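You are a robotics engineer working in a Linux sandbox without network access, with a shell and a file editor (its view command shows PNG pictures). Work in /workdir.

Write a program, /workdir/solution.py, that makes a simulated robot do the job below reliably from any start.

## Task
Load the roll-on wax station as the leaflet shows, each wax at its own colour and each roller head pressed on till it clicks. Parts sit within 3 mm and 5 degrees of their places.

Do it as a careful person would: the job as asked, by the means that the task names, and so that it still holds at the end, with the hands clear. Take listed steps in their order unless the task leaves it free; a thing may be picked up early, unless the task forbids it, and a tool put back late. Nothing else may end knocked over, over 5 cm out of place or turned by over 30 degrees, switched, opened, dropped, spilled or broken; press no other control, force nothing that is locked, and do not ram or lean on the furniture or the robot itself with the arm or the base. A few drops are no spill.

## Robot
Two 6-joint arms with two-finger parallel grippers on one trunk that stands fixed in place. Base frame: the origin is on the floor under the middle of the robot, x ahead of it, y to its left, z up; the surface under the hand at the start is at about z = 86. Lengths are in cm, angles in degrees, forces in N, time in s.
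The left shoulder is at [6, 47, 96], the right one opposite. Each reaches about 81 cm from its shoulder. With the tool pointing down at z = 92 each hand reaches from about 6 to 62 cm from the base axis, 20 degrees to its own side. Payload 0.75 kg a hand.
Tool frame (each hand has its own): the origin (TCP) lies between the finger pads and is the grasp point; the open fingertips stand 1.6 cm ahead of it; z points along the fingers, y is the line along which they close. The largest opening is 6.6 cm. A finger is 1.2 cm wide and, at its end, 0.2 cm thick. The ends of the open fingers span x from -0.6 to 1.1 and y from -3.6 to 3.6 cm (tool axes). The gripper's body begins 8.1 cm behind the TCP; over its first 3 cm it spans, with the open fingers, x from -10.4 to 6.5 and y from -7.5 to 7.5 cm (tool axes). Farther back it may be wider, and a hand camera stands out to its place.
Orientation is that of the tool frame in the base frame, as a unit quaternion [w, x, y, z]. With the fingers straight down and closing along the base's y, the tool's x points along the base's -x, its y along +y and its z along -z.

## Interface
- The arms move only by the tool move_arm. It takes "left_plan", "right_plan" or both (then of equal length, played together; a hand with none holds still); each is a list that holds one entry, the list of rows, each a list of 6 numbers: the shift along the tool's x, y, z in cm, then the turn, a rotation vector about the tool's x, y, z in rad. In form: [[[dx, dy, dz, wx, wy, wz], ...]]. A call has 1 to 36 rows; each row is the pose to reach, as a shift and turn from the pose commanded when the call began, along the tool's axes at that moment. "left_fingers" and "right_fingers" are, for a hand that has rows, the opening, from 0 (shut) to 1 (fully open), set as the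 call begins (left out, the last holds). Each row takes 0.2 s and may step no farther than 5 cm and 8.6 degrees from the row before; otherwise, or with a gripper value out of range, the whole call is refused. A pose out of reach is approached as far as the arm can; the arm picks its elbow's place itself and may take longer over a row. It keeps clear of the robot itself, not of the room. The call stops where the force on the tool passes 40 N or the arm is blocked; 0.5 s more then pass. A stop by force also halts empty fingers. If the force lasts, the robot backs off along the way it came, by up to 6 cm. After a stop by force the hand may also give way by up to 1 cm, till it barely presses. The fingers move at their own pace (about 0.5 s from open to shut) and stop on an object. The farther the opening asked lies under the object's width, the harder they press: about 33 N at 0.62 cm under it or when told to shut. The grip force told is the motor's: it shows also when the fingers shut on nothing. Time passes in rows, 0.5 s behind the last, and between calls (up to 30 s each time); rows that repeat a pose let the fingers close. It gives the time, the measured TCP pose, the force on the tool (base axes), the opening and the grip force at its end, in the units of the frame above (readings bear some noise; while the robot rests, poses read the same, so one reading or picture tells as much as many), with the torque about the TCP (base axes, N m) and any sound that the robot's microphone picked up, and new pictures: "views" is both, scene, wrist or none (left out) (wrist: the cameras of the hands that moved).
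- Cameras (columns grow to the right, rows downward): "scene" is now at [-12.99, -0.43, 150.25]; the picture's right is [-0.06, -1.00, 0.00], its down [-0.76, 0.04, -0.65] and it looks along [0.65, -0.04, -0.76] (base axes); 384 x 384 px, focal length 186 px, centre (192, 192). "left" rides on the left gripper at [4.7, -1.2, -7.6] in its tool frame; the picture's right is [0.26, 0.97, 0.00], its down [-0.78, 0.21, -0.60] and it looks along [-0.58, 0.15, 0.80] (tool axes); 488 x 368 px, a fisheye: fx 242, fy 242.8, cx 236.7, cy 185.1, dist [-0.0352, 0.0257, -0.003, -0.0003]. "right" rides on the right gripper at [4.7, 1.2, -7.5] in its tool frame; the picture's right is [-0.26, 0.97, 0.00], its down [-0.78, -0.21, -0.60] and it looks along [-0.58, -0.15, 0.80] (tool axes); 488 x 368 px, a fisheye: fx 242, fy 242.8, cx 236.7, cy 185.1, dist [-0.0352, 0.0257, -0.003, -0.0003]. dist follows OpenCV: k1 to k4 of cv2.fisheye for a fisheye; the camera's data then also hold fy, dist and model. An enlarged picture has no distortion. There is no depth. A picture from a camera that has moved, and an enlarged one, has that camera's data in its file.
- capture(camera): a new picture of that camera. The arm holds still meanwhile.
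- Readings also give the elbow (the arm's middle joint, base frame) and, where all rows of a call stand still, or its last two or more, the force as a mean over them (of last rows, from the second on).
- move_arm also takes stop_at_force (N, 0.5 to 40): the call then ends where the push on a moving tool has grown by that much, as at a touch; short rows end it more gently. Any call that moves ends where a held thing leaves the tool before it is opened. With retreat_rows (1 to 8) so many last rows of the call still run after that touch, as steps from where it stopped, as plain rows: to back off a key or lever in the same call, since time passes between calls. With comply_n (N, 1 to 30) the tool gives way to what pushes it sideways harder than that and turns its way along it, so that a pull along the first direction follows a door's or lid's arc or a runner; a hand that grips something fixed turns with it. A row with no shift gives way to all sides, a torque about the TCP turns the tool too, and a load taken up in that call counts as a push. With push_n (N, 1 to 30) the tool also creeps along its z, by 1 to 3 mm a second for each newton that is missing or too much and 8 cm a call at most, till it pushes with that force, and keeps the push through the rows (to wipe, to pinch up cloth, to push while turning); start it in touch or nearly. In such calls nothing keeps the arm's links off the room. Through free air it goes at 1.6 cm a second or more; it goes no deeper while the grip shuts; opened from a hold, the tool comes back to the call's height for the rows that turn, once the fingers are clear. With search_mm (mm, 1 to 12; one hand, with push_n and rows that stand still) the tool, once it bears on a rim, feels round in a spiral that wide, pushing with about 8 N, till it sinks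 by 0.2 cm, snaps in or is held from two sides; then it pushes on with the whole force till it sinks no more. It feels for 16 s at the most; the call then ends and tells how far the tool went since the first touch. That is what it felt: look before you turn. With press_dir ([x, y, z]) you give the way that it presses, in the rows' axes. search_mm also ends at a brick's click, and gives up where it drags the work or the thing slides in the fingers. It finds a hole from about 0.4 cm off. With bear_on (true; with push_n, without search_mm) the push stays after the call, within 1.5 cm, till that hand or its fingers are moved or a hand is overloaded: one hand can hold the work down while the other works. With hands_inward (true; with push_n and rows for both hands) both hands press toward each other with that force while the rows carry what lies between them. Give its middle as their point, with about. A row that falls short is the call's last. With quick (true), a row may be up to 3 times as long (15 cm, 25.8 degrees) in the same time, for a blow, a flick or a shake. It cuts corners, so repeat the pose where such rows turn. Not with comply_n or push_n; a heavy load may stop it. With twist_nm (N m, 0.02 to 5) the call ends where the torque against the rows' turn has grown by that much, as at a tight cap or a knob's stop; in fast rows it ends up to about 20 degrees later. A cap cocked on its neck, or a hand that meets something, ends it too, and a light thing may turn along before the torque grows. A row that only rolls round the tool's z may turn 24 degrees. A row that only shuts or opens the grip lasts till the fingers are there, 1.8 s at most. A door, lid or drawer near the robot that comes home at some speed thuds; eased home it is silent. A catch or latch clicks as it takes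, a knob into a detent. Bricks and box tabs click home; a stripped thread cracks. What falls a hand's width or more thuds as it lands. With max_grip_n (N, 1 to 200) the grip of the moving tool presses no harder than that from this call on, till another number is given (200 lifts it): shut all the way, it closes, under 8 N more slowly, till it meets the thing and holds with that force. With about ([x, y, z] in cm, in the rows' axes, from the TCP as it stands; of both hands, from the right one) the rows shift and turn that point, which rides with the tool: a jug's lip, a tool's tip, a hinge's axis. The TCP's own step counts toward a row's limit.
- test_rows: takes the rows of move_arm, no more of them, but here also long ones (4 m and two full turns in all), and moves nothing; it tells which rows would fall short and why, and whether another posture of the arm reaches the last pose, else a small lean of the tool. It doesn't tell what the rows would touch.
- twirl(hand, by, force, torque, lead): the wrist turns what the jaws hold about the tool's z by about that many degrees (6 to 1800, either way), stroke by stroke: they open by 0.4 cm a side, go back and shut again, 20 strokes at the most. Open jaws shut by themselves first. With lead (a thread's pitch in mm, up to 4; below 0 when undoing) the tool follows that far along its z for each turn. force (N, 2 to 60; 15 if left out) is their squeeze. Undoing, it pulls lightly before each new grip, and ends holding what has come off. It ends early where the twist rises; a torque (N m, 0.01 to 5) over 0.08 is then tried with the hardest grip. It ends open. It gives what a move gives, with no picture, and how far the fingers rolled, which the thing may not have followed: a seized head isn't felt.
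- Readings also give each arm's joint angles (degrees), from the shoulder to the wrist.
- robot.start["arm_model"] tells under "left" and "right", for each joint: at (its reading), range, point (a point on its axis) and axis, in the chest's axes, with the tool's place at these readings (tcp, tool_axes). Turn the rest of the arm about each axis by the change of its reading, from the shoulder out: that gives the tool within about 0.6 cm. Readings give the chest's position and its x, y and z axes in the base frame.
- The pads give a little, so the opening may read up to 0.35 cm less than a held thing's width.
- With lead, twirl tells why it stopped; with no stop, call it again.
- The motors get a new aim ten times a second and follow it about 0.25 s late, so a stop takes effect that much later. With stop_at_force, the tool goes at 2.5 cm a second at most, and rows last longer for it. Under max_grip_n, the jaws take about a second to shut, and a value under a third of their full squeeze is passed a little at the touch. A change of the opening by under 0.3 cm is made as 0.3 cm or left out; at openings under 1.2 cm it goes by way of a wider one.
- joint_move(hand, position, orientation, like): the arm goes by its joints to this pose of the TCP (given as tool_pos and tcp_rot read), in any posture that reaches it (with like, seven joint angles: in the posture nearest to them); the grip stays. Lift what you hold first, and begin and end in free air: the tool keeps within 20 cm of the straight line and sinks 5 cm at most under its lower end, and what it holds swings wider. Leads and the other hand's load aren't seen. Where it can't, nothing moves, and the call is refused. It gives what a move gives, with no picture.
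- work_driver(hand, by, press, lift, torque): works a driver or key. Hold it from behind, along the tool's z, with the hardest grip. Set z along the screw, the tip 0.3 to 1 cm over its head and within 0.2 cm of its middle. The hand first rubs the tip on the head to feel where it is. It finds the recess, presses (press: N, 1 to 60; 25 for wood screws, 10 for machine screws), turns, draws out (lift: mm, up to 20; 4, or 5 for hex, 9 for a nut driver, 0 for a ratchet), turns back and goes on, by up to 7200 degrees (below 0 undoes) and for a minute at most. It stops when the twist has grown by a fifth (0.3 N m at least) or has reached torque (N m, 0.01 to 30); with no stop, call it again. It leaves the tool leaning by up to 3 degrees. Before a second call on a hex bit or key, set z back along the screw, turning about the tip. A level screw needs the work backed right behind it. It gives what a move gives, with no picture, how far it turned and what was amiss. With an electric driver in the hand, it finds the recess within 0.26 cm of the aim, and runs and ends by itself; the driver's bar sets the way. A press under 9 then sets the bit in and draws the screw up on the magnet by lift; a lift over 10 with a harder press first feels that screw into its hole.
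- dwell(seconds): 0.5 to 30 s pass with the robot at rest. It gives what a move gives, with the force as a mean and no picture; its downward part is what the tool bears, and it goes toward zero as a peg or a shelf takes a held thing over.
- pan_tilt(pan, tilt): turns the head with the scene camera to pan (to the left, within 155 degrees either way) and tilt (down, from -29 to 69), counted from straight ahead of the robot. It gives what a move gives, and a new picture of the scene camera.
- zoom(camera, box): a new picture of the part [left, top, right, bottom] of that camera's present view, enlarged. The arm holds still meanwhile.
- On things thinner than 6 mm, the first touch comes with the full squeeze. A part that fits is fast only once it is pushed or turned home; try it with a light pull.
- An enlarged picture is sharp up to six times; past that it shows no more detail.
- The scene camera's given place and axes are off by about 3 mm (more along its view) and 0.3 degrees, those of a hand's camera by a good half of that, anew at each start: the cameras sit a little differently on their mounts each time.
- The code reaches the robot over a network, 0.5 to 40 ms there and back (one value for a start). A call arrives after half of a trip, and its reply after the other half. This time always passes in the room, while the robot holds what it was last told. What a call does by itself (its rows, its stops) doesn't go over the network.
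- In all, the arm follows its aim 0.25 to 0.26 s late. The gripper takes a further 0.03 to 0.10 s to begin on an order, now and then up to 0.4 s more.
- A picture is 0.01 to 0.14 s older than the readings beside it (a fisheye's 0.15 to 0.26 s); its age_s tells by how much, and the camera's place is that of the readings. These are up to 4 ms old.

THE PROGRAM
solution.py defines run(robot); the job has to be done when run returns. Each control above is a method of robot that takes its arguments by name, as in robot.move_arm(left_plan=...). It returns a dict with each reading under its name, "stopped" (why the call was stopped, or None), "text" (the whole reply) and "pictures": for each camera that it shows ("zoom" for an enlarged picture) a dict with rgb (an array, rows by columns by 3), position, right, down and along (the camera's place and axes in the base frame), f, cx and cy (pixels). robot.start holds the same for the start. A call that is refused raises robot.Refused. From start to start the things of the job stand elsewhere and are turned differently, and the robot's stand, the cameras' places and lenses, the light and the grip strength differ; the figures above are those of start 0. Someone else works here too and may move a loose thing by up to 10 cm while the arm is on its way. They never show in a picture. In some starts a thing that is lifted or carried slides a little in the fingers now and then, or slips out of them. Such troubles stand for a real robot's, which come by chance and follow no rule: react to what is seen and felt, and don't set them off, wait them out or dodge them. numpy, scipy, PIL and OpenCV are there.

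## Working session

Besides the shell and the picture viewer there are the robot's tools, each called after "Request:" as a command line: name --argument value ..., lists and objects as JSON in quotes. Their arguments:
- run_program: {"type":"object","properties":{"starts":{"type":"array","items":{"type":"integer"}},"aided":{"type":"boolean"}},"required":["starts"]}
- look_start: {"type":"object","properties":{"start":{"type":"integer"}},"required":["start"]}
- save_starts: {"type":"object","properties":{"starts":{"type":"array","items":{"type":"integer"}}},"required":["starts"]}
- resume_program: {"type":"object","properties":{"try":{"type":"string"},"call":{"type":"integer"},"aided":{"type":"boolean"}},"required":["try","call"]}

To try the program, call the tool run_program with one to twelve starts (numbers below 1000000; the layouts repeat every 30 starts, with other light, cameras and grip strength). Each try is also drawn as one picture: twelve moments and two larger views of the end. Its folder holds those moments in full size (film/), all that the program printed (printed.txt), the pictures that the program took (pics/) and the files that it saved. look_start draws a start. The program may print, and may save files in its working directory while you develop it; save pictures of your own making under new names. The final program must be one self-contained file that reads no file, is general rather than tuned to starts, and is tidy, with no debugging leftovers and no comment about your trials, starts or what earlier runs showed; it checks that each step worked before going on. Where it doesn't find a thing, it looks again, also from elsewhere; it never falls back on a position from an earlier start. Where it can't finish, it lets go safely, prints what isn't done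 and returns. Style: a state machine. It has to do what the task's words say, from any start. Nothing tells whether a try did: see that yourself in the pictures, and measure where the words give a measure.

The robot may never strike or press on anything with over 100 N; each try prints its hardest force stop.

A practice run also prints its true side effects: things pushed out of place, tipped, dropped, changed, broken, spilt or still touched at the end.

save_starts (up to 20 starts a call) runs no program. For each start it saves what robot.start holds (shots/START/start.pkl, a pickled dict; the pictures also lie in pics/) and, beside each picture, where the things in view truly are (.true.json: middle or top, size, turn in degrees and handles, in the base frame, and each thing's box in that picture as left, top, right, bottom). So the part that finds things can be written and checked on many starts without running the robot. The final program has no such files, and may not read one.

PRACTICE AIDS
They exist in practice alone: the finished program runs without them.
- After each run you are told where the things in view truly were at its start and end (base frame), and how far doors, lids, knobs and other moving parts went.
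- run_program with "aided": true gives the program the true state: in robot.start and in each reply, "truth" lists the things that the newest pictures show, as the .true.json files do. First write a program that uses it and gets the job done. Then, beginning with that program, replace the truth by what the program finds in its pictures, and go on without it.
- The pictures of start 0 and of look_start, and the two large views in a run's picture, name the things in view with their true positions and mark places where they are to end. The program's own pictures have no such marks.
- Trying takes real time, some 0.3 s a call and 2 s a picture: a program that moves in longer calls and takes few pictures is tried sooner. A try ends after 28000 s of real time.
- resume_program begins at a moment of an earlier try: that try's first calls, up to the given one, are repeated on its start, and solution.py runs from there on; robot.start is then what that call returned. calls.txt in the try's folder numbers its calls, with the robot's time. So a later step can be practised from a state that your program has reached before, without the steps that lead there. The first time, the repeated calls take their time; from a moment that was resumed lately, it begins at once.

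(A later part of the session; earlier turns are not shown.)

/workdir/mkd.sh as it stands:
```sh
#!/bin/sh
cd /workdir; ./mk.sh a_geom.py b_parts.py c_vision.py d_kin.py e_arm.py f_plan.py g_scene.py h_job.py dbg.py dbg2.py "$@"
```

```bash
cd /workdir/dev; cat f_plan.py
```

```text
# ---------------------------------------------------------------- things, and the room between them

HALF_TURN = pose(rot("z", 180))
STANCES = {"upright": np.eye(3), "flat": rot("x", 90), "on edge": rot("y", 90), "upside down": rot("x", 180)}


class Thing(Frame):
    """The dock, the tray or a part. A part that is seated rides on what carries it."""

    def __init__(self, kind, colour=""):
        super().__init__(np.eye(4), SHAPES[kind](colour), name=f"{colour} {kind}".strip())
        self.kind, self.colour, self.size = kind, colour, np.array(SIZES[kind])
        self.bulk = np.array(box(*[(-s / 2, s / 2) for s in self.size[:2]], (0, self.size[2])))
        self.located = self.clicked = False
        self.last_seen = None       # where its middle was when it went missing
        self.home = None            # of a seated part: its proper pose on what carries it

    @property
    def corners(self):
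        return apply(self.world, self.bulk)

    @property
    def middle(self):
        return self.corners.mean(0)

    @property
    def upright(self):
        return self.world[2, 2] > 0.9

    @property
    def raised(self):
        return self.corners[:, 2].min() > TRAY_FLOOR + 0.5

    def resting(self, R):
        """Its pose when turned by R, with its middle over the origin and its lowest point at height 0."""
        corners = self.bulk @ R.T
        return pose(R, -np.r_[corners[:, :2].mean(0), corners[:, 2].min()])

    def settled(self, floor):
        """Its pose with the side that is nearest to level resting on the floor."""
        R = self.world[:3, :3]
        axis = R[:, np.abs(R[2]).argmax()]
        level = Rotation.align_vectors([UP], [axis * np.sign(axis[2])])[0].as_matrix()
        return shift(*self.middle[:2], floor) @ self.resting(level @ R)

    def own(self, sigma):
        """A spread that is given along the room's axes, along its own."""
        return (sigma.reshape(2, 3) @ np.abs(self.world[:3, :3])).ravel()


def fill(corners, step):
    """Points over the faces of a cell with eight corners."""
    cell = np.reshape(corners, (2, 2, 2, 3))
    shares = [np.linspace(0, 1, int(np.linalg.norm(np.diff(cell, axis=k), axis=-1).max() / step) + 2) for k in range(3)]
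    grid = np.stack(np.meshgrid(*shares), -1).reshape(-1, 3)
    grid = grid[((grid == 0) | (grid == 1)).any(1)]
    return np.einsum("ni,nj,nk,ijkc->nc", *[np.c_[1 - u, u] for u in grid.T], cell)


def hand_cloud(arm, opening):
    """Points on a hand, and for each the index of the margin that it keeps."""
    fingers = np.concatenate([fill(finger_corners(s, opening)[k:k + 8], step)
                              for s in (1, -1) for k, step in ((0, 0.9), (4, 1.8), (8, 1.8))])
    body = np.concatenate([fill(corners, 2.0) for corners in housing_corners(arm.camera.T[1, 3])])
    return np.r_[fingers, body], np.r_[np.where(fingers[:, 2] > -1.5, 0, 1), np.full(len(body), 2)]


def with_load(cloud, part, place_in_hand):
    points = apply(place_in_hand, fill(part.bulk, 1.0))
    return np.r_[cloud[0], points], np.r_[cloud[1], np.ones(len(points), int)]


class Room:
    """Height maps of all that stands on the table, widened and raised by growing margins. The last is for travel."""

    MARGINS = ((0.2, 0.1), (0.55, 0.25), (1.0, 0.8), (1.9, 1.6), (2.4, 3.0))
    CELL, CORNER, CELLS = 0.125, np.array([-10.0, -80.0]), np.array([760, 1360])

    def __init__(self, dock, tray, parts):
        blocks = [thing.corners for thing in [dock] + parts]
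        front, back = tray.corners[:, 0].min(), max(tray.corners[:, 0].max(), dock.corners[:, 0].max())
        blocks.append(box((back + 1.5, 85), (-80, 90), [TABLE + 6]))                          # low things behind the work
        blocks.append(box((back + 12, 85), (-80, 90), [TABLE + 25]))                          # tall things farther back
        blocks.append(box((front - 1, 85), (dock.corners[:, 1].max() + 4, 90), [TABLE + 27]))  # the leaflet
        self.maps = np.empty((len(self.MARGINS), *self.CELLS), np.float32)
        for heights, (wider, higher) in zip(self.maps, self.MARGINS):
            heights[:] = TABLE + higher
            self.draw(heights, tray.corners, wider, higher)
            inner = tray.size[:2] / 2 - 0.6 - wider
            self.draw(heights, apply(tray.settled(TRAY_FLOOR), box(*np.outer(inner, (-1, 1)), [0])), 0, higher)
            for corners in sorted(map(np.array, blocks), key=lambda c: c[:, 2].max()):
                self.draw(heights, corners, wider, higher)

    def draw(self, heights, corners, wider, higher):
        loop = cv2.convexHull(np.round((corners[:, :2] - self.CORNER) / self.CELL).astype(np.int32)[:, ::-1].copy())
        top = float(corners[:, 2].max() + higher)
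        cv2.fillConvexPoly(heights, loop, top)
        cv2.polylines(heights, [loop], True, top, max(1, round(2 * wider / self.CELL)))

    def height(self, points, margin):
        cells = np.clip(np.round((points[..., :2] - self.CORNER) / self.CELL).astype(int), 0, self.CELLS - 1)
        return self.maps[margin, cells[..., 0], cells[..., 1]]

    def free(self, arm, cloud, poses, more=0):
        """Whether a cloud and the forearm behind it are clear of everything, at each of the tool poses."""
        points, margins = cloud[0], np.minimum(cloud[1] + more, len(self.MARGINS) - 1)
        elbow, wrist = linkage(arm.shoulder, joints_for(arm.shoulder, poses))[2][2:4]
        forearm = np.linspace(elbow, wrist, 12) - 4.5 * UP
        free = (forearm[..., 2] > self.height(forearm, 3)).all(0)
        for k in range(0, len(poses), 500):
            at = points @ np.swapaxes(poses[k:k + 500, :3, :3], 1, 2) + poses[k:k + 500, None, :3, 3]
            free[k:k + 500] &= (at[..., 2] > self.height(at, margins)).all(1)
        return free

    def route(self, arm, cloud, start, target):
        """Tool poses up, across and down toward the target, no higher than is needed. None if there is no way."""
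        heights, wide = np.arange(0, 30, 0.5), len(self.MARGINS)
        legs = [lifted(arm.shoulder, T, cloud, heights) for T in (start, target)]
        tops = []
        for leg, T in zip(legs, (start, target)):
            upright = np.abs(leg[:, :3, :3] - T[:3, :3]).max((1, 2)) < 0.02
            within_reach = np.linalg.norm(wrist_offset(arm.shoulder, leg), axis=-1) < LONGEST_SPAN + 0.6
            tops.append(np.argmin(np.r_[within_reach & (upright | self.free(arm, cloud, leg)), False]) - 1)
        if min(tops) < 0:
            return None
        lows = [apply(T, cloud[0])[:, 2].min() for T in (start, target)]
        for level in np.arange(min(lows), TABLE + 34, 1.0):
            up, down = (min(top, np.searchsorted(heights, level - low)) for top, low in zip(tops, lows))
            if self.free(arm, cloud, swung(arm.shoulder, legs[0][up], legs[1][down], np.linspace(0, 1, 50)), wide).all():
                break
        else:
            return None
        stop = heights[self.free(arm, cloud, legs[1][:down + 1], wide).argmax()]
        rise, fall = heights[up], heights[down] - stop
        return [*lifted(arm.shoulder, start, cloud, rise * eased(rise / 1.8)),
                *swung(arm.shoulder, legs[0][up], legs[1][down]),
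                *lifted(arm.shoulder, target, cloud, stop + fall * (1 - eased(fall / 1.8)))]


# ---------------------------------------------------------------- choosing grips and moves

GRIP_HEIGHTS = {"heater": (7.9, 8.7), "refill": (9.4, 9.8), "head": (0.95,), "cover": (1.3, 1.8)}
STOP_COST = 4.0                                 # of setting a part down on the way

# take and put are tool poses in the part's frame; they differ where a small part may settle by itself.
Grip = namedtuple("Grip", "take put width opening cost fitting")
Move = namedtuple("Move", "cost arm part grip goal final")


def grips_for(part):
    """All grips on a part. Those across its thin side, with the camera low, are fit for assembling."""
    grips = []
    heights = GRIP_HEIGHTS[part.kind]
    for axis, aside, base in ((1, 1.4, 0.0), (0, 0.35, 9.0 if part.kind == "heater" else 1.0)):
        ways = [(0, heights[0], 1.4, 0), (0, heights[-1], 0.9, 2), (aside, heights[-1], 0.9, 4), (-aside, heights[-1], 0.9, 4)]
        for (offset, height, spare, cost), angle, roll in product(ways, range(-140, 141, 10), (0, 180)):
            settles = part.size[2] < 5 and axis == 0 and abs(angle) % 90 in (40, 50, 60)
            take, put = (pose(turn("z", 90 * (1 - axis)) @ turn("y", 180 - a) @ turn("z", roll),
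                              (*np.roll([offset, 0], 1 - axis), height)) @ shift(*-PAD)
                         for a in (angle, angle - 15 * settles * np.sign(angle)))
            fitting = axis == 1 and offset == 0 and 0.1 < -take[2, 0] < 0.7 and take[2, 2] < 0
            width = part.size[axis]
            grips.append(Grip(take, put, width, min(FULL_OPENING, width + spare), base + cost, fitting))
    return grips


def present_grip(arm):
    tool = inv(arm.load.world) @ arm.tool.T
    return Grip(tool, tool, arm.opening, min(FULL_OPENING, arm.opening + 1.2), 0.0, False)


class Planner:
    """Finds the next move of a part: to its seat, or to a stop on the way where a hand takes it anew."""

    def __init__(self, scene, part):
        self.scene, self.part, self.room = scene, part, scene.room(without=part)
        holders = [arm for arm in scene.arms if arm.load is part]
        self.arms = holders or scene.arms
        self.grips = [present_grip(*holders)] if holders else grips_for(part)
        self.take, self.put, _, self.openings, self.grip_costs, self.fitting = map(np.array, zip(*self.grips))
        self.clouds = {(arm, opening): hand_cloud(arm, opening) for arm in self.arms for opening in set(self.openings)}
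        self.start = np.zeros((1, 1)) if holders else self.costs(part.world[None], self.take, True)[0] + self.grip_costs

    def costs(self, places, grips, wanted, rise=4.0):
        """The cost of each wanted grip by (place, arm, grip); infinite where it can't be had."""
        costs = np.full((len(places), len(self.arms), len(grips)), np.inf, np.float32)
        slopes = np.einsum("pi,gij->pgj", places[:, 2, :3], grips[:, :3, :3])
        steep = (slopes[..., 2] < -0.6) & (np.abs(slopes[..., 1]) < 0.45)
        for k, arm in enumerate(self.arms):
            p, g = np.nonzero(steep & np.broadcast_to(wanted, costs.shape[1:])[k])
            poses = places[p] @ grips[g]
            cost = np.maximum(strain(arm.shoulder, poses), strain(arm.shoulder, shift(z=rise) @ poses))
            cost += ((np.degrees(np.arcsin(-slopes[p, g, 0])) - 18) / 35) ** 2
            for opening, (more, penalty) in product(set(self.openings), ((0, np.inf), (1, 1.5))):
                on = np.isfinite(cost) & (self.openings[g] == opening)
                cost[on] += np.where(self.room.free(arm, self.clouds[arm, opening], poses[on], more), 0, penalty)
            costs[p, k, g] = cost
        return costs

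    def spots(self):
        """Free places on the tray or the table, in the stances that lead to standing upright, and their costs."""
        part, tray = self.part, self.scene.tray.corners
        front = tray[:, 0].min()
        centres = np.array(list(product(np.arange(front + 2, tray[:, 0].max(), 1.8),
                                        np.arange(tray[:, 1].min() + 4, self.scene.dock.T[1, 3] + 8, 2.5), [0])))
        away = 0.03 * np.linalg.norm(centres[:, :2] - part.middle[:2], axis=1)
        hidden = self.scene.hidden(centres + (TRAY_FLOOR + part.size[2] - 1) * UP, part)
        axis = "y" if abs(part.world[2, 0]) > 0.7 else "x"
        places, costs = [], []
        for angle, yaw in product([0] if part.upright else [0, 90, -90], range(0, 360, 30)):
            rest = part.resting(rot("z", yaw) @ rot(axis, angle))
            footprints = centres[:, None] + apply(rest, fill(part.bulk, 1.0))
            floors = self.room.height(footprints, 1) - Room.MARGINS[1][1]
            level = (floors.max(1) < TRAY_FLOOR + 0.1) & (np.ptp(floors, axis=1) < 0.1) & (footprints[..., 0].min(1) > front)
            cramped = sum(self.room.height(footprints, margin).max(1) > TABLE + 3 for margin in (2, 3))
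            off_tray = (floors[:, 0] < TRAY_FLOOR - 0.1) * (8 if part.kind == "cover" else 2)
            places += [shift(*p) @ rest for p in (centres + floors[:, :1] * UP)[level]]
            costs += list((1.5 * cramped + off_tray + away + 2 * hidden)[level])
        return np.reshape(places, (-1, 4, 4)), np.array(costs)

    def first_move(self, places, costs, final):
        """The cheapest move from where the part is that has a free way, given what each grip costs from a place on."""
        total = costs + self.start
        for index in np.argsort(total, axis=None)[:30]:
            place, k, g = np.unravel_index(index, total.shape)
            if np.isinf(total[place, k, g]):
                break
            arm, grip = self.arms[k], self.grips[g]
            cloud = with_load(self.clouds[arm, grip.opening], self.part, inv(grip.take))
            if self.room.route(arm, cloud, self.part.world @ grip.take, places[place] @ grip.put) is not None:
                return Move(total[place, k, g], arm, self.part, grip, places[place], final)
        return None

    def to_seat(self, seat, rise, stops=3):
        places = np.array([seat, seat @ HALF_TURN])
        costs = self.costs(places, self.put, self.fitting, rise)
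        best = self.first_move(places, costs, True)
        spots = None
        for count in range(1, stops + 1):
            if best and best.cost < (STOP_COST + 3) * count:
                break
            spots, spot_costs = self.spots() if spots is None else (spots, spot_costs)
            onward = costs.min(0, initial=np.inf) + self.grip_costs
            values = (self.costs(spots, self.take, np.isfinite(onward)) + onward).min((1, 2)) + spot_costs + STOP_COST
            places, values = spots[np.isfinite(values)], values[np.isfinite(values)]
            costs = self.costs(places, self.put, np.isfinite(self.start) | (self.grip_costs <= 1)) + values[:, None, None]
            move = self.first_move(places, costs, False)
            best = move if move and (not best or move.cost < best.cost) else best
        return best

    def aside(self, avoid):
        """A move to a place far from the point to avoid."""
        places, costs = self.spots()
        distance = np.linalg.norm(places[:, :2, 3] - avoid[:2], axis=1)
        costs = np.where(distance > 8, costs + 10 * ramp(-distance, -18, -8), np.inf)
        return self.first_move(places, self.costs(places, self.put, np.isfinite(self.start)) + costs[:, None, None], False)
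```

```bash
cd /workdir/dev; cat g_scene.py; cat dbg.py dbg2.py; cat ../tv.sh
```

```text
# ---------------------------------------------------------------- keeping track of the table

ORDER = ("heater", "refill", "head", "cover")
# Heights of a part's underside in the frame of what carries it: at the first touch, at the mouth, and at rest.
FIRST_TOUCH = {"heater": 3.4, "refill": 9.8, "head": 11.18, "cover": 2.8}
MOUTH = {"heater": 3.4, "refill": 9.8, "head": 11.18, "cover": 1.57}
SEAT = {"heater": 1.42, "refill": 1.58, "head": 10.35, "cover": 0.45}
COUNTER = np.array([(18.0, -52.0), (62.0, 58.0)])       # the part of it that the hands reach
STANDING = spread(0.25, 0.25, 0.02, 0.2, 0.2, 3.0)
FIRM = spread(0.1, 0.1, 0.03, 0.1, 0.1, 0.4)
SETTLING = spread(0.2, 0.2, 0.4, 0.8, 0.8, 2.0)
NESTED = spread(0.06, 0.06, 0.05, 0.4, 0.4, 0.8)
IN_HAND = spread(0.2, 0.04, 0.2, 0.6, 2.5, 0.6)
TOOL = spread(0.3, 0.3, 0.3, 0.7, 0.7, 0.7)


def shown(counts, share=0.6):
    """Whether the counts of edge points (found and due, by view) show a thing: all together, or clearly in one view."""
    found, due = counts.T
    return found.sum() > share * due.sum() + 8 or (found > (share + 0.1) * due + 8).any()


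def belied(counts, share=0.55):
    """Whether a thing should show but doesn't."""
    found, due = counts.sum(0)
    return found < share * due - 8 and not shown(counts)


def merit(counts, share=0.5):
    """How much speaks for a fit. A view that shows nothing may be blinded, and weighs little."""
    found, due = counts.T
    return np.maximum(found - share * due, -0.1 * due).sum()


class Scene:
    """The arms, the things on the table, and the looking that keeps their poses true."""

    def __init__(self, robot):
        self.robot = robot
        self.arms = [Arm(robot, side) for side in ("left", "right")]
        self.lens = robot.pan_tilt(pan=4, tilt=40)["pictures"]["scene"]
        self.camera = Frame(camera_pose(self.lens))
        self.dock, self.tray = Thing("dock"), Thing("tray")
        self.parts = [Thing(kind, colour if kind in ("refill", "head") else "")
                      for kind in ("refill", "heater", "head", "cover") for colour in COLOURS]
        self.stacks = [[self.dock] for _ in COLOURS]
        self.levelled = False

    @property
    def things(self):
        return [thing for thing in [self.dock, self.tray] + self.parts
                if thing.located and (self.dock.located or not thing.rides_on(self.dock))]

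    @property
    def loose(self):
        return [part for part in self.parts if part.located and part.parent is None]

    @property
    def missing(self):
        return [thing for thing in [self.dock, self.tray] + self.parts if not thing.located]

    def room(self, without=None):
        held = [arm.load for arm in self.arms]
        return Room(self.dock, self.tray, [part for part in self.parts if part.located and part not in held + [without]])

    def hidden(self, points, without):
        eye = self.camera.T[:3, 3]
        return np.any([thing.hides(eye, points) for thing in self.things if thing is not without], axis=0)

    def next_kind(self, bay):
        return (ORDER + (None,))[len(self.stacks[bay]) - 1]

    def suits(self, part, bay):
        return part.kind == self.next_kind(bay) and part.colour in ("", COLOURS[bay])

    def seat(self, bay, heights=SEAT):
        """The pose of a bay's next part, at one of the heights of its kind."""
        kind = self.next_kind(bay)
        across = ((bay - 1) * BAY_PITCH, BAY_Y) if kind == "heater" else (0, 0)
        return self.stacks[bay][-1].world @ shift(*across, heights[kind])

    def adopt_seated(self):
        """Counts loose parts that sit in their places as assembled."""
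        for part, bay in product(self.loose, range(3)):
            if self.suits(part, bay):
                seat = min(self.seat(bay), self.seat(bay) @ HALF_TURN, key=lambda T: gap(T, part.world)[1])
                distance, angle = gap(seat, part.world)
                if part.clicked or part.kind != "head" and distance < 0.45 and angle < 6:
                    part.parent = self.stacks[bay][-1]
                    part.T = part.home = inv(part.parent.world) @ seat
                    self.stacks[bay].append(part)

    def lose(self, thing):
        thing.attach(None)
        thing.located, thing.last_seen = False, thing.middle
        for stack in self.stacks:
            if stack[-1] is thing and thing is not self.dock:
                stack.pop()

    def prior(self, thing):
        if thing.kind not in ORDER:
            return thing.settled(TABLE), FIRM
        if thing.rides_on(self.dock):
            return thing.home, NESTED
        return thing.T.copy(), thing.own(SETTLING if thing.raised else STANDING)

    # ---- pictures

    def view(self, picture, camera):
        return View(picture, camera, [frame for arm in self.arms for frame in [arm.tool, *arm.fingers, *arm.links]])

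    def zoom(self, points, arm=None):
        """An enlarged view of the points, from the scene camera or from a hand."""
        name, lens, camera, least = (arm.side, arm.lens, arm.camera, 220) if arm else ("scene", self.lens, self.camera, 64)
        whole = View(lens, camera)
        pixels = whole.pixels(np.array(points))
        low, high = pixels.min(0), pixels.max(0)
        side = min(max(least, 1.15 * (high - low).max()), whole.size.min())
        corner = np.clip((low + high - side) / 2, 0, whole.size - side)
        reply = self.robot.zoom(camera=name, box=np.r_[corner, corner + side].round().astype(int).tolist())
        return self.view(reply["pictures"]["zoom"], camera)

    def strips(self, area, width):
        """Views of the scene camera that cover an area in strips."""
        (near, right), (far, left) = area
        cuts = np.linspace(right, left, int((left - right) / width) + 2)
        return [self.zoom(box((near, far), ys, [TABLE]) + box([far - 4], ys, [TABLE + 12])).frozen()
                for ys in zip(cuts, cuts[1:])]

    @staticmethod
    def area(points, margin):
        points = np.reshape(points, (-1, 3))[:, :2]
        return np.clip([points.min(0) - margin, points.max(0) + margin], *COUNTER)

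    def look(self, arm, points, movers, doubt=1.0):
        """Finds the tool, its load and the movers anew. Returns each thing's count of edge points."""
        views = [self.zoom(points, arm), self.zoom(points)]
        things, load = self.things, arm.load
        fixed = [thing for thing in things if thing is not load]
        priors = {**{thing: self.prior(thing) for thing in movers}, arm.tool: (arm.tool.T.copy(), doubt * TOOL)}
        if doubt > 0.5:
            sweep(views, fixed + arm.fingers, things, arm.tool, doubt * TOOL, (8, 4), 600)
        for part in set(movers) & set(self.loose):
            sweep(views, [part], things, part, priors[part][1], (8, 4), 300)
        if load:
            self.seek_load(views, arm, priors)
        tally = refine(views, things + arm.fingers, things, priors, (6, 4, 3))
        arm.sighted()
        return tally

    def seek_load(self, views, arm, priors):
        """Fits what the arm holds: about where it was gripped, or farther off if it has clearly slid there."""
        things, gripped, fits = self.things, arm.hold.T, []
        for slack, count, handicap in ((1, 400, 0), (5, 2000, 12)):
            arm.hold.T, sigma = gripped, IN_HAND * (slack, 1, slack, 1, slack, 1)
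            sweep(views, [arm.load], things, arm.hold, sigma, (8, 4), count)
            counts = refine(views, [arm.load], things, {arm.hold: (gripped, sigma)}, (6, 4, 3))[arm.load]
            fits.append((merit(counts) - handicap, arm.hold.T, sigma))
        _, arm.hold.T, sigma = max(fits, key=lambda fit: fit[0])
        priors[arm.hold] = gripped, sigma

    def check(self):
        """Looks whether all is where it was, and counts what isn't as missing. Returns whether all was."""
        things = self.things
        views = self.strips(self.area([thing.corners for thing in things], 1), 28)
        poses = {thing: thing.T for thing in things if thing.parent is None}
        tally = refine(views, things, things, {thing: self.prior(thing) for thing in poses})
        for thing, T in poses.items():
            thing.T = T                 # one camera tells distances poorly
        gone = [thing for thing in poses if belied(tally[thing], 0.45 if thing is self.tray else 0.55)]
        if self.dock.located and self.dock not in gone:
            gone += [top for *below, top in self.stacks if below and not top.clicked and belied(tally[top], 0.3)]
        for thing in gone:
            self.lose(thing)
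        return not gone

    # ---- searching

    def park(self, arms):
        for arm in arms:
            target = tool_down((24, 38 if arm.side == "left" else -38, TABLE + 31), 0, 0)
            if gap(arm.tool.T, target)[0] < 4:
                continue
            if self.missing:            # it may stand anywhere
                arm.rise(max(0.0, TABLE + (20 if arm.sightings else 29) - arm.lowest))
            if arm.sightings:
                arm.travel(self.room(), target)
            else:
                arm.follow(swung(arm.shoulder, arm.tool.T, target))

    def calibrate_mount(self, arm, view):
        """The hand's camera sits a little off its given place; the fingers in its picture tell how far."""
        fingers = Frame(np.eye(4), [Hull(finger_corners(s, arm.opening, False)) for s in (1, -1)], arm.tool)
        given, sigma = arm.camera.T.copy(), spread(0.15, 0.15, 0.2, 0.2, 0.2, 0.2)
        sweep([view], [fingers], [], arm.camera, 1.3 * sigma, (4, 2), 500)
        refine([view], [fingers], [], {arm.camera: (given, sigma)}, (5, 3))

    def look_down(self, arm, point):
        """A view from high above the point. It also shows how far the arm's readings are off."""
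        self.park([other for other in self.arms if other is not arm])
        way = unit((point - arm.shoulder) * (1, 1, 0))
        stands = np.array([tool_down(np.r_[point[:2], TABLE + 24] - back * way, np.degrees(np.arctan2(way[1], way[0])), 6)
                           for back in range(6, 45)])
        arm.travel(self.room(), stands[(strain(arm.shoulder, stands) < 3).argmax()], None if arm.load else FULL_OPENING)
        picture = self.robot.capture(camera=arm.side)["pictures"][arm.side]
        view, things, read = self.view(picture, arm.camera), self.things, arm.tool.T.copy()
        sigma = 2 * TOOL if arm.sightings else spread(1.2, 1.2, 1, 3, 3, 3)
        if not arm.sightings:
            self.calibrate_mount(arm, View(picture, arm.camera))
        for part in (1, 0.5):
            sweep([view], things, things, arm.tool, part * sigma, (10, 5, 3), 3000)
        refine([view], things, things, {arm.tool: (read, 1.6 * sigma)})
        arm.sighted()
        return view.frozen()

    def floor(self, points):
        heights = np.full(len(points), TABLE)
        for base, top in ((self.tray, TRAY_FLOOR), (self.dock, TABLE + self.dock.size[2])):
            if base.located:
                heights[(np.abs(apply(inv(base.T), points)[:, :2]) < base.size[:2] / 2).all(1)] = top
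        return heights

    def hits(self, views, thing, area):
        """Poses in the area at which the thing may rest, the likeliest first."""
        masks = [view.unexplained(self.things) for view in views]
        step = 0.3 + thing.size.max() / 40
        stances = list(STANCES.values())[:{"dock": 1, "tray": 1, "head": 4}.get(thing.kind, 3)]
        rests = []
        for stance in stances:
            radius = np.linalg.norm(apply(thing.resting(stance), thing.bulk)[:, :2], axis=1).max()
            period = 180 if abs(stance[2, 2]) > 0.5 and thing.kind != "dock" else 360
            rests += [thing.resting(rot("z", yaw) @ stance) for yaw in np.arange(0, period, np.degrees(1.3 * step / radius))]
        grid, hits = step * np.array(list(product(range(-10, 10), range(-10, 10), [0]))), []
        for x, y in product(*[np.arange(low, high, 20 * step) + 10 * step for low, high in area.T]):
            places = grid + (x, y, 0)
            places[:, 2] = self.floor(places)
            pixels = [view.pixels(places + UP) for view in views]
            near = [k for k, view in enumerate(views) if view.inside(pixels[k]).any()]
            if not near or thing.colour and max(look_up(views[k].cue(thing.colour) * masks[k], pixels[k]).max() for k in near) < 0.6:
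                continue
            for rest in rests:
                thing.T = shift(x, y, TABLE) @ rest
                scores = scan([views[k] for k in near], [masks[k] for k in near], thing, places - (x, y, TABLE), 0.6 * step)
                hits.append((scores.max(), shift(*places[scores.argmax()]) @ rest))
        return [T for _, T in sorted(hits, key=lambda hit: -hit[0])]

    def collides(self, thing):
        points = 0.7 * apply(thing.world, fill(thing.bulk, 1.0)) + 0.3 * thing.middle
        return any(other.shape[0].hull.distance(apply(inv(other.world), points)).min() < -0.1
                   for other in self.things if other.kind in ORDER and not other.rides_on(thing))

    def find(self, views, thing, hits):
        """Fits a thing at the best of the hits and at the seats that it suits, and keeps the best fit if it is good."""
        tries = []
        for thing.T in hits:
            if len(tries) < 6 and all(distance > 1.5 or 25 < angle < 155 for distance, angle in (gap(thing.T, T) for T in tries)):
                tries += [] if self.collides(thing) else [thing.T]
        seats = [self.seat(bay, heights) for bay in range(3) for heights in (SEAT, MOUTH)
                 if thing.last_seen is not None and self.suits(thing, bay)]
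        bodies = [thing] + [part for part in self.parts if part.rides_on(thing) and part is not thing]
        blockers, best = self.things + bodies, (0, None)
        lying = spread(0.4, 0.4, 0.03 if self.levelled else 0.4, 0.2, 0.2, 40 / thing.size.max())
        for k, start in enumerate(tries + seats):
            thing.T = start
            sigma = NESTED if k >= len(tries) else thing.own(SETTLING if thing.raised else lying)
            share = 0.45 if k >= len(tries) or thing is self.tray else 0.6       # these are partly hidden
            sweep(views, bodies, blockers, thing, sigma, (4, 2), 400)
            counts = refine(views, bodies, blockers, {thing: (start, 2 * sigma)}, (5, 4, 3))[thing]
            if merit(counts, share - 0.1) > best[0] and shown(counts, share) and not self.collides(thing):
                best = merit(counts, share - 0.1), thing.T
        if best[0] > 0:
            thing.T, thing.located = best[1], True

    def find_missing(self, views, kinds):
        hits = {}
        for thing in self.missing:
            if thing.kind in kinds:
                if thing.name not in hits:
                    hits[thing.name] = self.hits(views, thing, self.search_area(thing))
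                self.find(views, thing, hits[thing.name])

    def search_area(self, thing):
        if thing.kind not in ORDER:
            return COUNTER
        places = [part.last_seen for part in self.missing if part.name == thing.name and part.last_seen is not None]
        return self.area(places, 16) if places else self.area(self.tray.corners, 0)

    def search(self):
        """Looks for all that is missing: from the scene camera, then from above with the hands."""
        self.park(self.arms)
        if not (self.dock.located and self.tray.located):
            views = self.strips(COUNTER, 40)
            self.find_missing(views, ("dock", "tray"))
            if self.dock.located and self.tray.located and not self.levelled:
                self.level_camera(views)
        areas = [self.search_area(part) for part in self.missing]
        if not (self.dock.located and self.tray.located and areas):
            return
        views = self.strips(np.array([np.min(areas, (0, 1)), np.max(areas, (0, 1))]), 24)
        self.find_missing(views, ("refill", "heater"))
        if not any(arm.sightings for arm in self.arms):
            self.level_camera(views + [self.zoom(self.dock.corners)])
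        for aside in (0, 10):
            if self.missing:
                middle = np.r_[self.search_area(self.missing[0]).mean(0), TABLE]
                views += [self.look_down(arm, middle + (aside, 9 * np.sign(arm.shoulder[1]), 0)) for arm in self.arms[::-1]]
                self.find_missing(views, ORDER)

    def level_camera(self, views):
        """Corrects the scene camera's pose by the known sizes of the things on the level table."""
        things, priors = self.things, {self.camera: (self.camera.T.copy(), spread(0.3, 0.3, 0.8, 0.35, 0.35, 0.35))}
        for thing in things:
            floor = self.floor(thing.middle[None])[0] if thing.kind in ORDER else TABLE
            priors[thing] = thing.settled(floor), thing.own(spread(1, 1, 0.01, 0.05, 0.05, 3))
        refine(views, things, things, priors, (8, 8, 5, 3))
        self.levelled = True
import pickle,sys,json,time
sys.path.insert(0,'/workdir')
from tools import mont
np.set_printoptions(formatter={'float':lambda x:f'{x:.2f}'.rstrip('0').rstrip('.').replace('-0.','-.').replace('0.','.',1 if abs(x)<1 else 0) or '0'},linewidth=200)
def wdiff(A,B): return np.r_[B[:3,3]-A[:3,3], np.degrees(Rotation.from_matrix(B[:3,:3]@A[:3,:3].T).as_rotvec())]
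def overlay(view,bodies,blockers,k=2):
    im=cv2.resize(view.rgb[...,::-1].clip(0,255).astype(np.uint8),None,fx=k,fy=k,interpolation=cv2.INTER_CUBIC)
    e=Edges(view,bodies,blockers)
    for p in e.pixels: cv2.circle(im,tuple(np.round(((p+.5)*k-.5)*8).astype(int)),int(4*k),(0,0,255),-1,cv2.LINE_AA,3)
    return im
def tcol(n): return 'honey' if 'honey' in n or 'yellow' in n else 'rose' if 'rose' in n or 'pink' in n else 'azulene'
def truth_things(things):
    out=[]
    for t in things:
        n=t['name']
        if 'size' not in t: continue
        k='dock' if 'dock' in n else 'tray' if 'parts tray' in n else 'heater' if 'cartridge' in n else 'refill' if 'refill' in n else 'head' if 'roller head' in n else 'cover' if 'dust' in n else None
        if k is None: continue
        R=rot('z',t['yaw'])@rot('x',t['tilt'])
        f=Thing(k,tcol(n) if k in('refill','head') else ''); f.T=pose(R,t['centre'])@shift(0,0,-t['size'][2]/2); f.t=t; f.located=True
        if k=='tray': f.T[2,3]=TABLE
        out.append(f)
    return out
COUNT=[0]
def nodes(sc): return [sc.dock,sc.tray]+sc.parts+[a.hold for a in sc.arms]
def snap(sc):
    N=nodes(sc); ix=lambda f:None if f is None else N.index(f)
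    return dict(things=[(t.T.copy(),ix(t.parent),t.located,t.last_seen,t.home,t.clicked) for t in N[:14]],stacks=[[ix(t) for t in s] for s in sc.stacks],cam=sc.camera.T.copy(),lev=sc.levelled,
      arms=[(list(a.sightings),a.tool.T.copy(),a.hold.T.copy(),a.camera.T.copy(),ix(a.load),{k:v for k,v in a.reply.items() if k.startswith(a.side) or k=='stopped'}) for a in sc.arms])
def unsnap(sc,d):
    N=nodes(sc); ob=lambda i:None if i is None else N[i]
    for t,v in zip(N,d['things']): t.T,t.parent,t.located,t.last_seen,t.home,t.clicked=v[0].copy(),ob(v[1]),*v[2:]
    sc.stacks=[[N[i] for i in s] for s in d['stacks']]; sc.camera.T=d['cam'].copy(); sc.levelled=d['lev']
    for a,v in zip(sc.arms,d['arms']): a.sightings=list(v[0]); a.note(v[5]); a.tool.T,a.hold.T,a.camera.T,a.load=v[1].copy(),v[2].copy(),v[3].copy(),ob(v[4]); a.aim=a.q+SAG
import traceback,builtins
TR=open('trace.txt','w'); NOW=[0,time.time()]
def tr(*a): print(f'{NOW[0]:.0f}',*a,file=TR,flush=True)
def cs(c): return '+'.join(f'{f:.0f}/{d:.0f}' for f,d in c)
class Rec:
    def __init__(s,robot): s.r=robot; s.start=robot.start; s.Refused=robot.Refused; s.log=[('start',s.strip(robot.start))]; s.keys=set(s.start)
    def strip(s,r): return {k:({c:{a:b for a,b in p.items() if a!='rgb'} for c,p in v.items()} if k=='pictures' else v) for k,v in r.items()}
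    def __getattr__(s,n):
        def f(**k):
            r=getattr(s.r,n)(**k); s.log.append((n,s.strip(r))); NOW[0]=r.get('time_s',NOW[0])
            new={k:v for k,v in r.items() if k not in s.keys and not any(w in k for w in('joints allow','times; it','mean force','taken','stop','text'))}
            if new or r.get('stopped'): tr('REPLY',len(s.log)-1,r.get('stopped'),new)
            return r
        return f
    def save(s): pickle.dump(s.log,open('log.pkl','wb')); pickle.dump(SNAPS,open('snaps.pkl','wb'))
LAST={}; LASTS={}
_refine=refine
def refine(views,bodies,blockers,priors,*a):
    t=_refine(views,bodies,blockers,priors,*a); LAST.update(views=views,priors=priors,tally=t); return t
def wrap(cls,name,after):
    f=getattr(cls,name)
    def g(self,*a,**k):
        r=f(self,*a,**k); after(self,r,*a,**k); return r
    setattr(cls,name,g)
def save_views(sc,views,tag):
    n=COUNT[0]; COUNT[0]+=1
    ims=[overlay(v,sc.things,sc.things,1) for v in views]; h=max(i.shape[0] for i in ims)
    cv2.imwrite(f'look{n:03d}.jpg',np.hstack([np.pad(i,((0,h-i.shape[0]),(0,0),(0,0))) for i in ims]),[1,88]); return f'{tag}#{n}'
def a_look(sc,t,arm,points,movers,doubt=1):
    s=f"  {save_views(sc,LAST['views'],'look')} {arm.side[0]} mis {arm.sightings[-1][1].round(1)} all {cs(sum(t.values()))}"
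    for f,(T,sg) in LAST['priors'].items():
        v=to_vector(inv(T)@f.T); body=arm.load if f is arm.hold else arm.fingers[0] if f is arm.tool else f
        s+=f' | {"hold" if f is arm.hold else "tool" if f is arm.tool else f.kind} {v[:3]}{np.degrees(v[3:]).round(1)} {cs(t[body]) if body in t else ""}'
    s+=''.join(f' BELIED {b.name} {cs(t[b])}' for b in sc.things if belied(t[b]) and b.kind!='tray' and b.home is None)
    tr(s)
wrap(Scene,'look',a_look)
wrap(Scene,'look_down',lambda sc,v,arm,p:tr(' ',save_views(sc,[v],'down'),arm.side,arm.sightings[-1][1].round(1),cs(sum(LAST['tally'].values()))))
wrap(Scene,'check',lambda sc,ok:tr(' ',save_views(sc,LAST['views'],'check'),ok,' '.join(f"{b.name[:1]}{b.kind[:4]}:{c.sum(0)[0]:.0f}/{c.sum(0)[1]:.0f}" for b,c in LAST['tally'].items() if c.sum(0)[0]<.7*c.sum(0)[1])))
wrap(Scene,'find_missing',lambda sc,r,views,kinds:tr(' ',save_views(sc,views,'find'),kinds,'missing',[t.name for t in sc.missing if t.kind in kinds]))
wrap(Scene,'lose',lambda sc,r,t:tr('  LOST',t.name,t.last_seen))
def a_find(sc,r,views,t,hits):
    if t.located and t.last_seen is not None: tr('  FOUND',t.name,t.middle,'up',t.world[2,:3])
wrap(Scene,'find',a_find)
JOB=[None]; SNAPS=[]
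def snapping(cls,name):
    f=getattr(cls,name)
    def g(self,*a):
        sc=getattr(self,'scene',self); N=nodes(sc)
        args=(sc.arms.index(a[0]),a[1],[N.index(m) for m in a[2]],*a[3:]) if name=='look' else a
        SNAPS.append((name,COUNT[0],len(sc.robot.log),args,snap(sc))); return f(self,*a)
    setattr(cls,name,g)
for n in('look','check','search'): snapping(Scene,n)
snapping(Job,'choose_move')
def a_contact(tag):
    def f(arm,r,*a,**k):
        j=JOB[0]
        if arm.load and j.move and (tag=='steer' or k.get('free') is False):
            tr('   ',tag,wdiff(j.over_seat(MOUTH) if j.move.final else j.move.goal,arm.load.world),'F',arm.force,'w',arm.opening)
    return f
wrap(Arm,'go',a_contact('go')); wrap(Arm,'steer',a_contact('steer'))
def a_choose(j,ok,kind):
    m=j.move
    if ok: tr('MOVE',m.part.name,m.part.middle,m.arm.side,'final' if m.final else 'to',m.goal[:3,3],f'tilt {np.degrees(np.arcsin(-(m.part.world@m.grip.take)[2,0])):.0f} w {m.grip.width} cost {m.cost:.1f} call {len(j.robot.log)-1} real {time.time()-NOW[1]:.0f}')
wrap(Job,'choose_move',a_choose)
wrap(Arm,'touch_down',lambda a,r,*k:r or tr('   NOTOUCH'))
def state_logger(name):
    f=getattr(Job,name)
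    def g(self):
        tr(name.upper())
        try: return f(self)
        except Exception as e: tr('TROUBLE',repr(e)); raise
    setattr(Job,name,g)
for n in 'search pick set_down enter lower press release recover finish'.split(): state_logger(n)
def run(robot):
    robot=Rec(robot)
    try:
        JOB[0]=Job(robot); JOB[0].run()
    finally: robot.save(); print(f'real {time.time()-NOW[1]:.0f} s, moves {JOB[0].moves}, troubles {JOB[0].troubles}')
#!/bin/sh
# usage: tv.sh RUN from to   (compact trace)
grep -v -E "^[0-9]+ (PICK|ENTER|LOWER|RELEASE|SET_DOWN)$" runs/$1/trace.txt | sed -E 's/ BELIED.*//; s/mis \[[^]]*\] all [0-9/+]* //; s/ real [0-9]+//; s/  +/ /g' | grep -v "check#.*True $" | cut -c1-${4:-220} | sed -n "$2,$3p"
```

```bash
cd /workdir; ./mkd.sh
```

```text
(no output)
```

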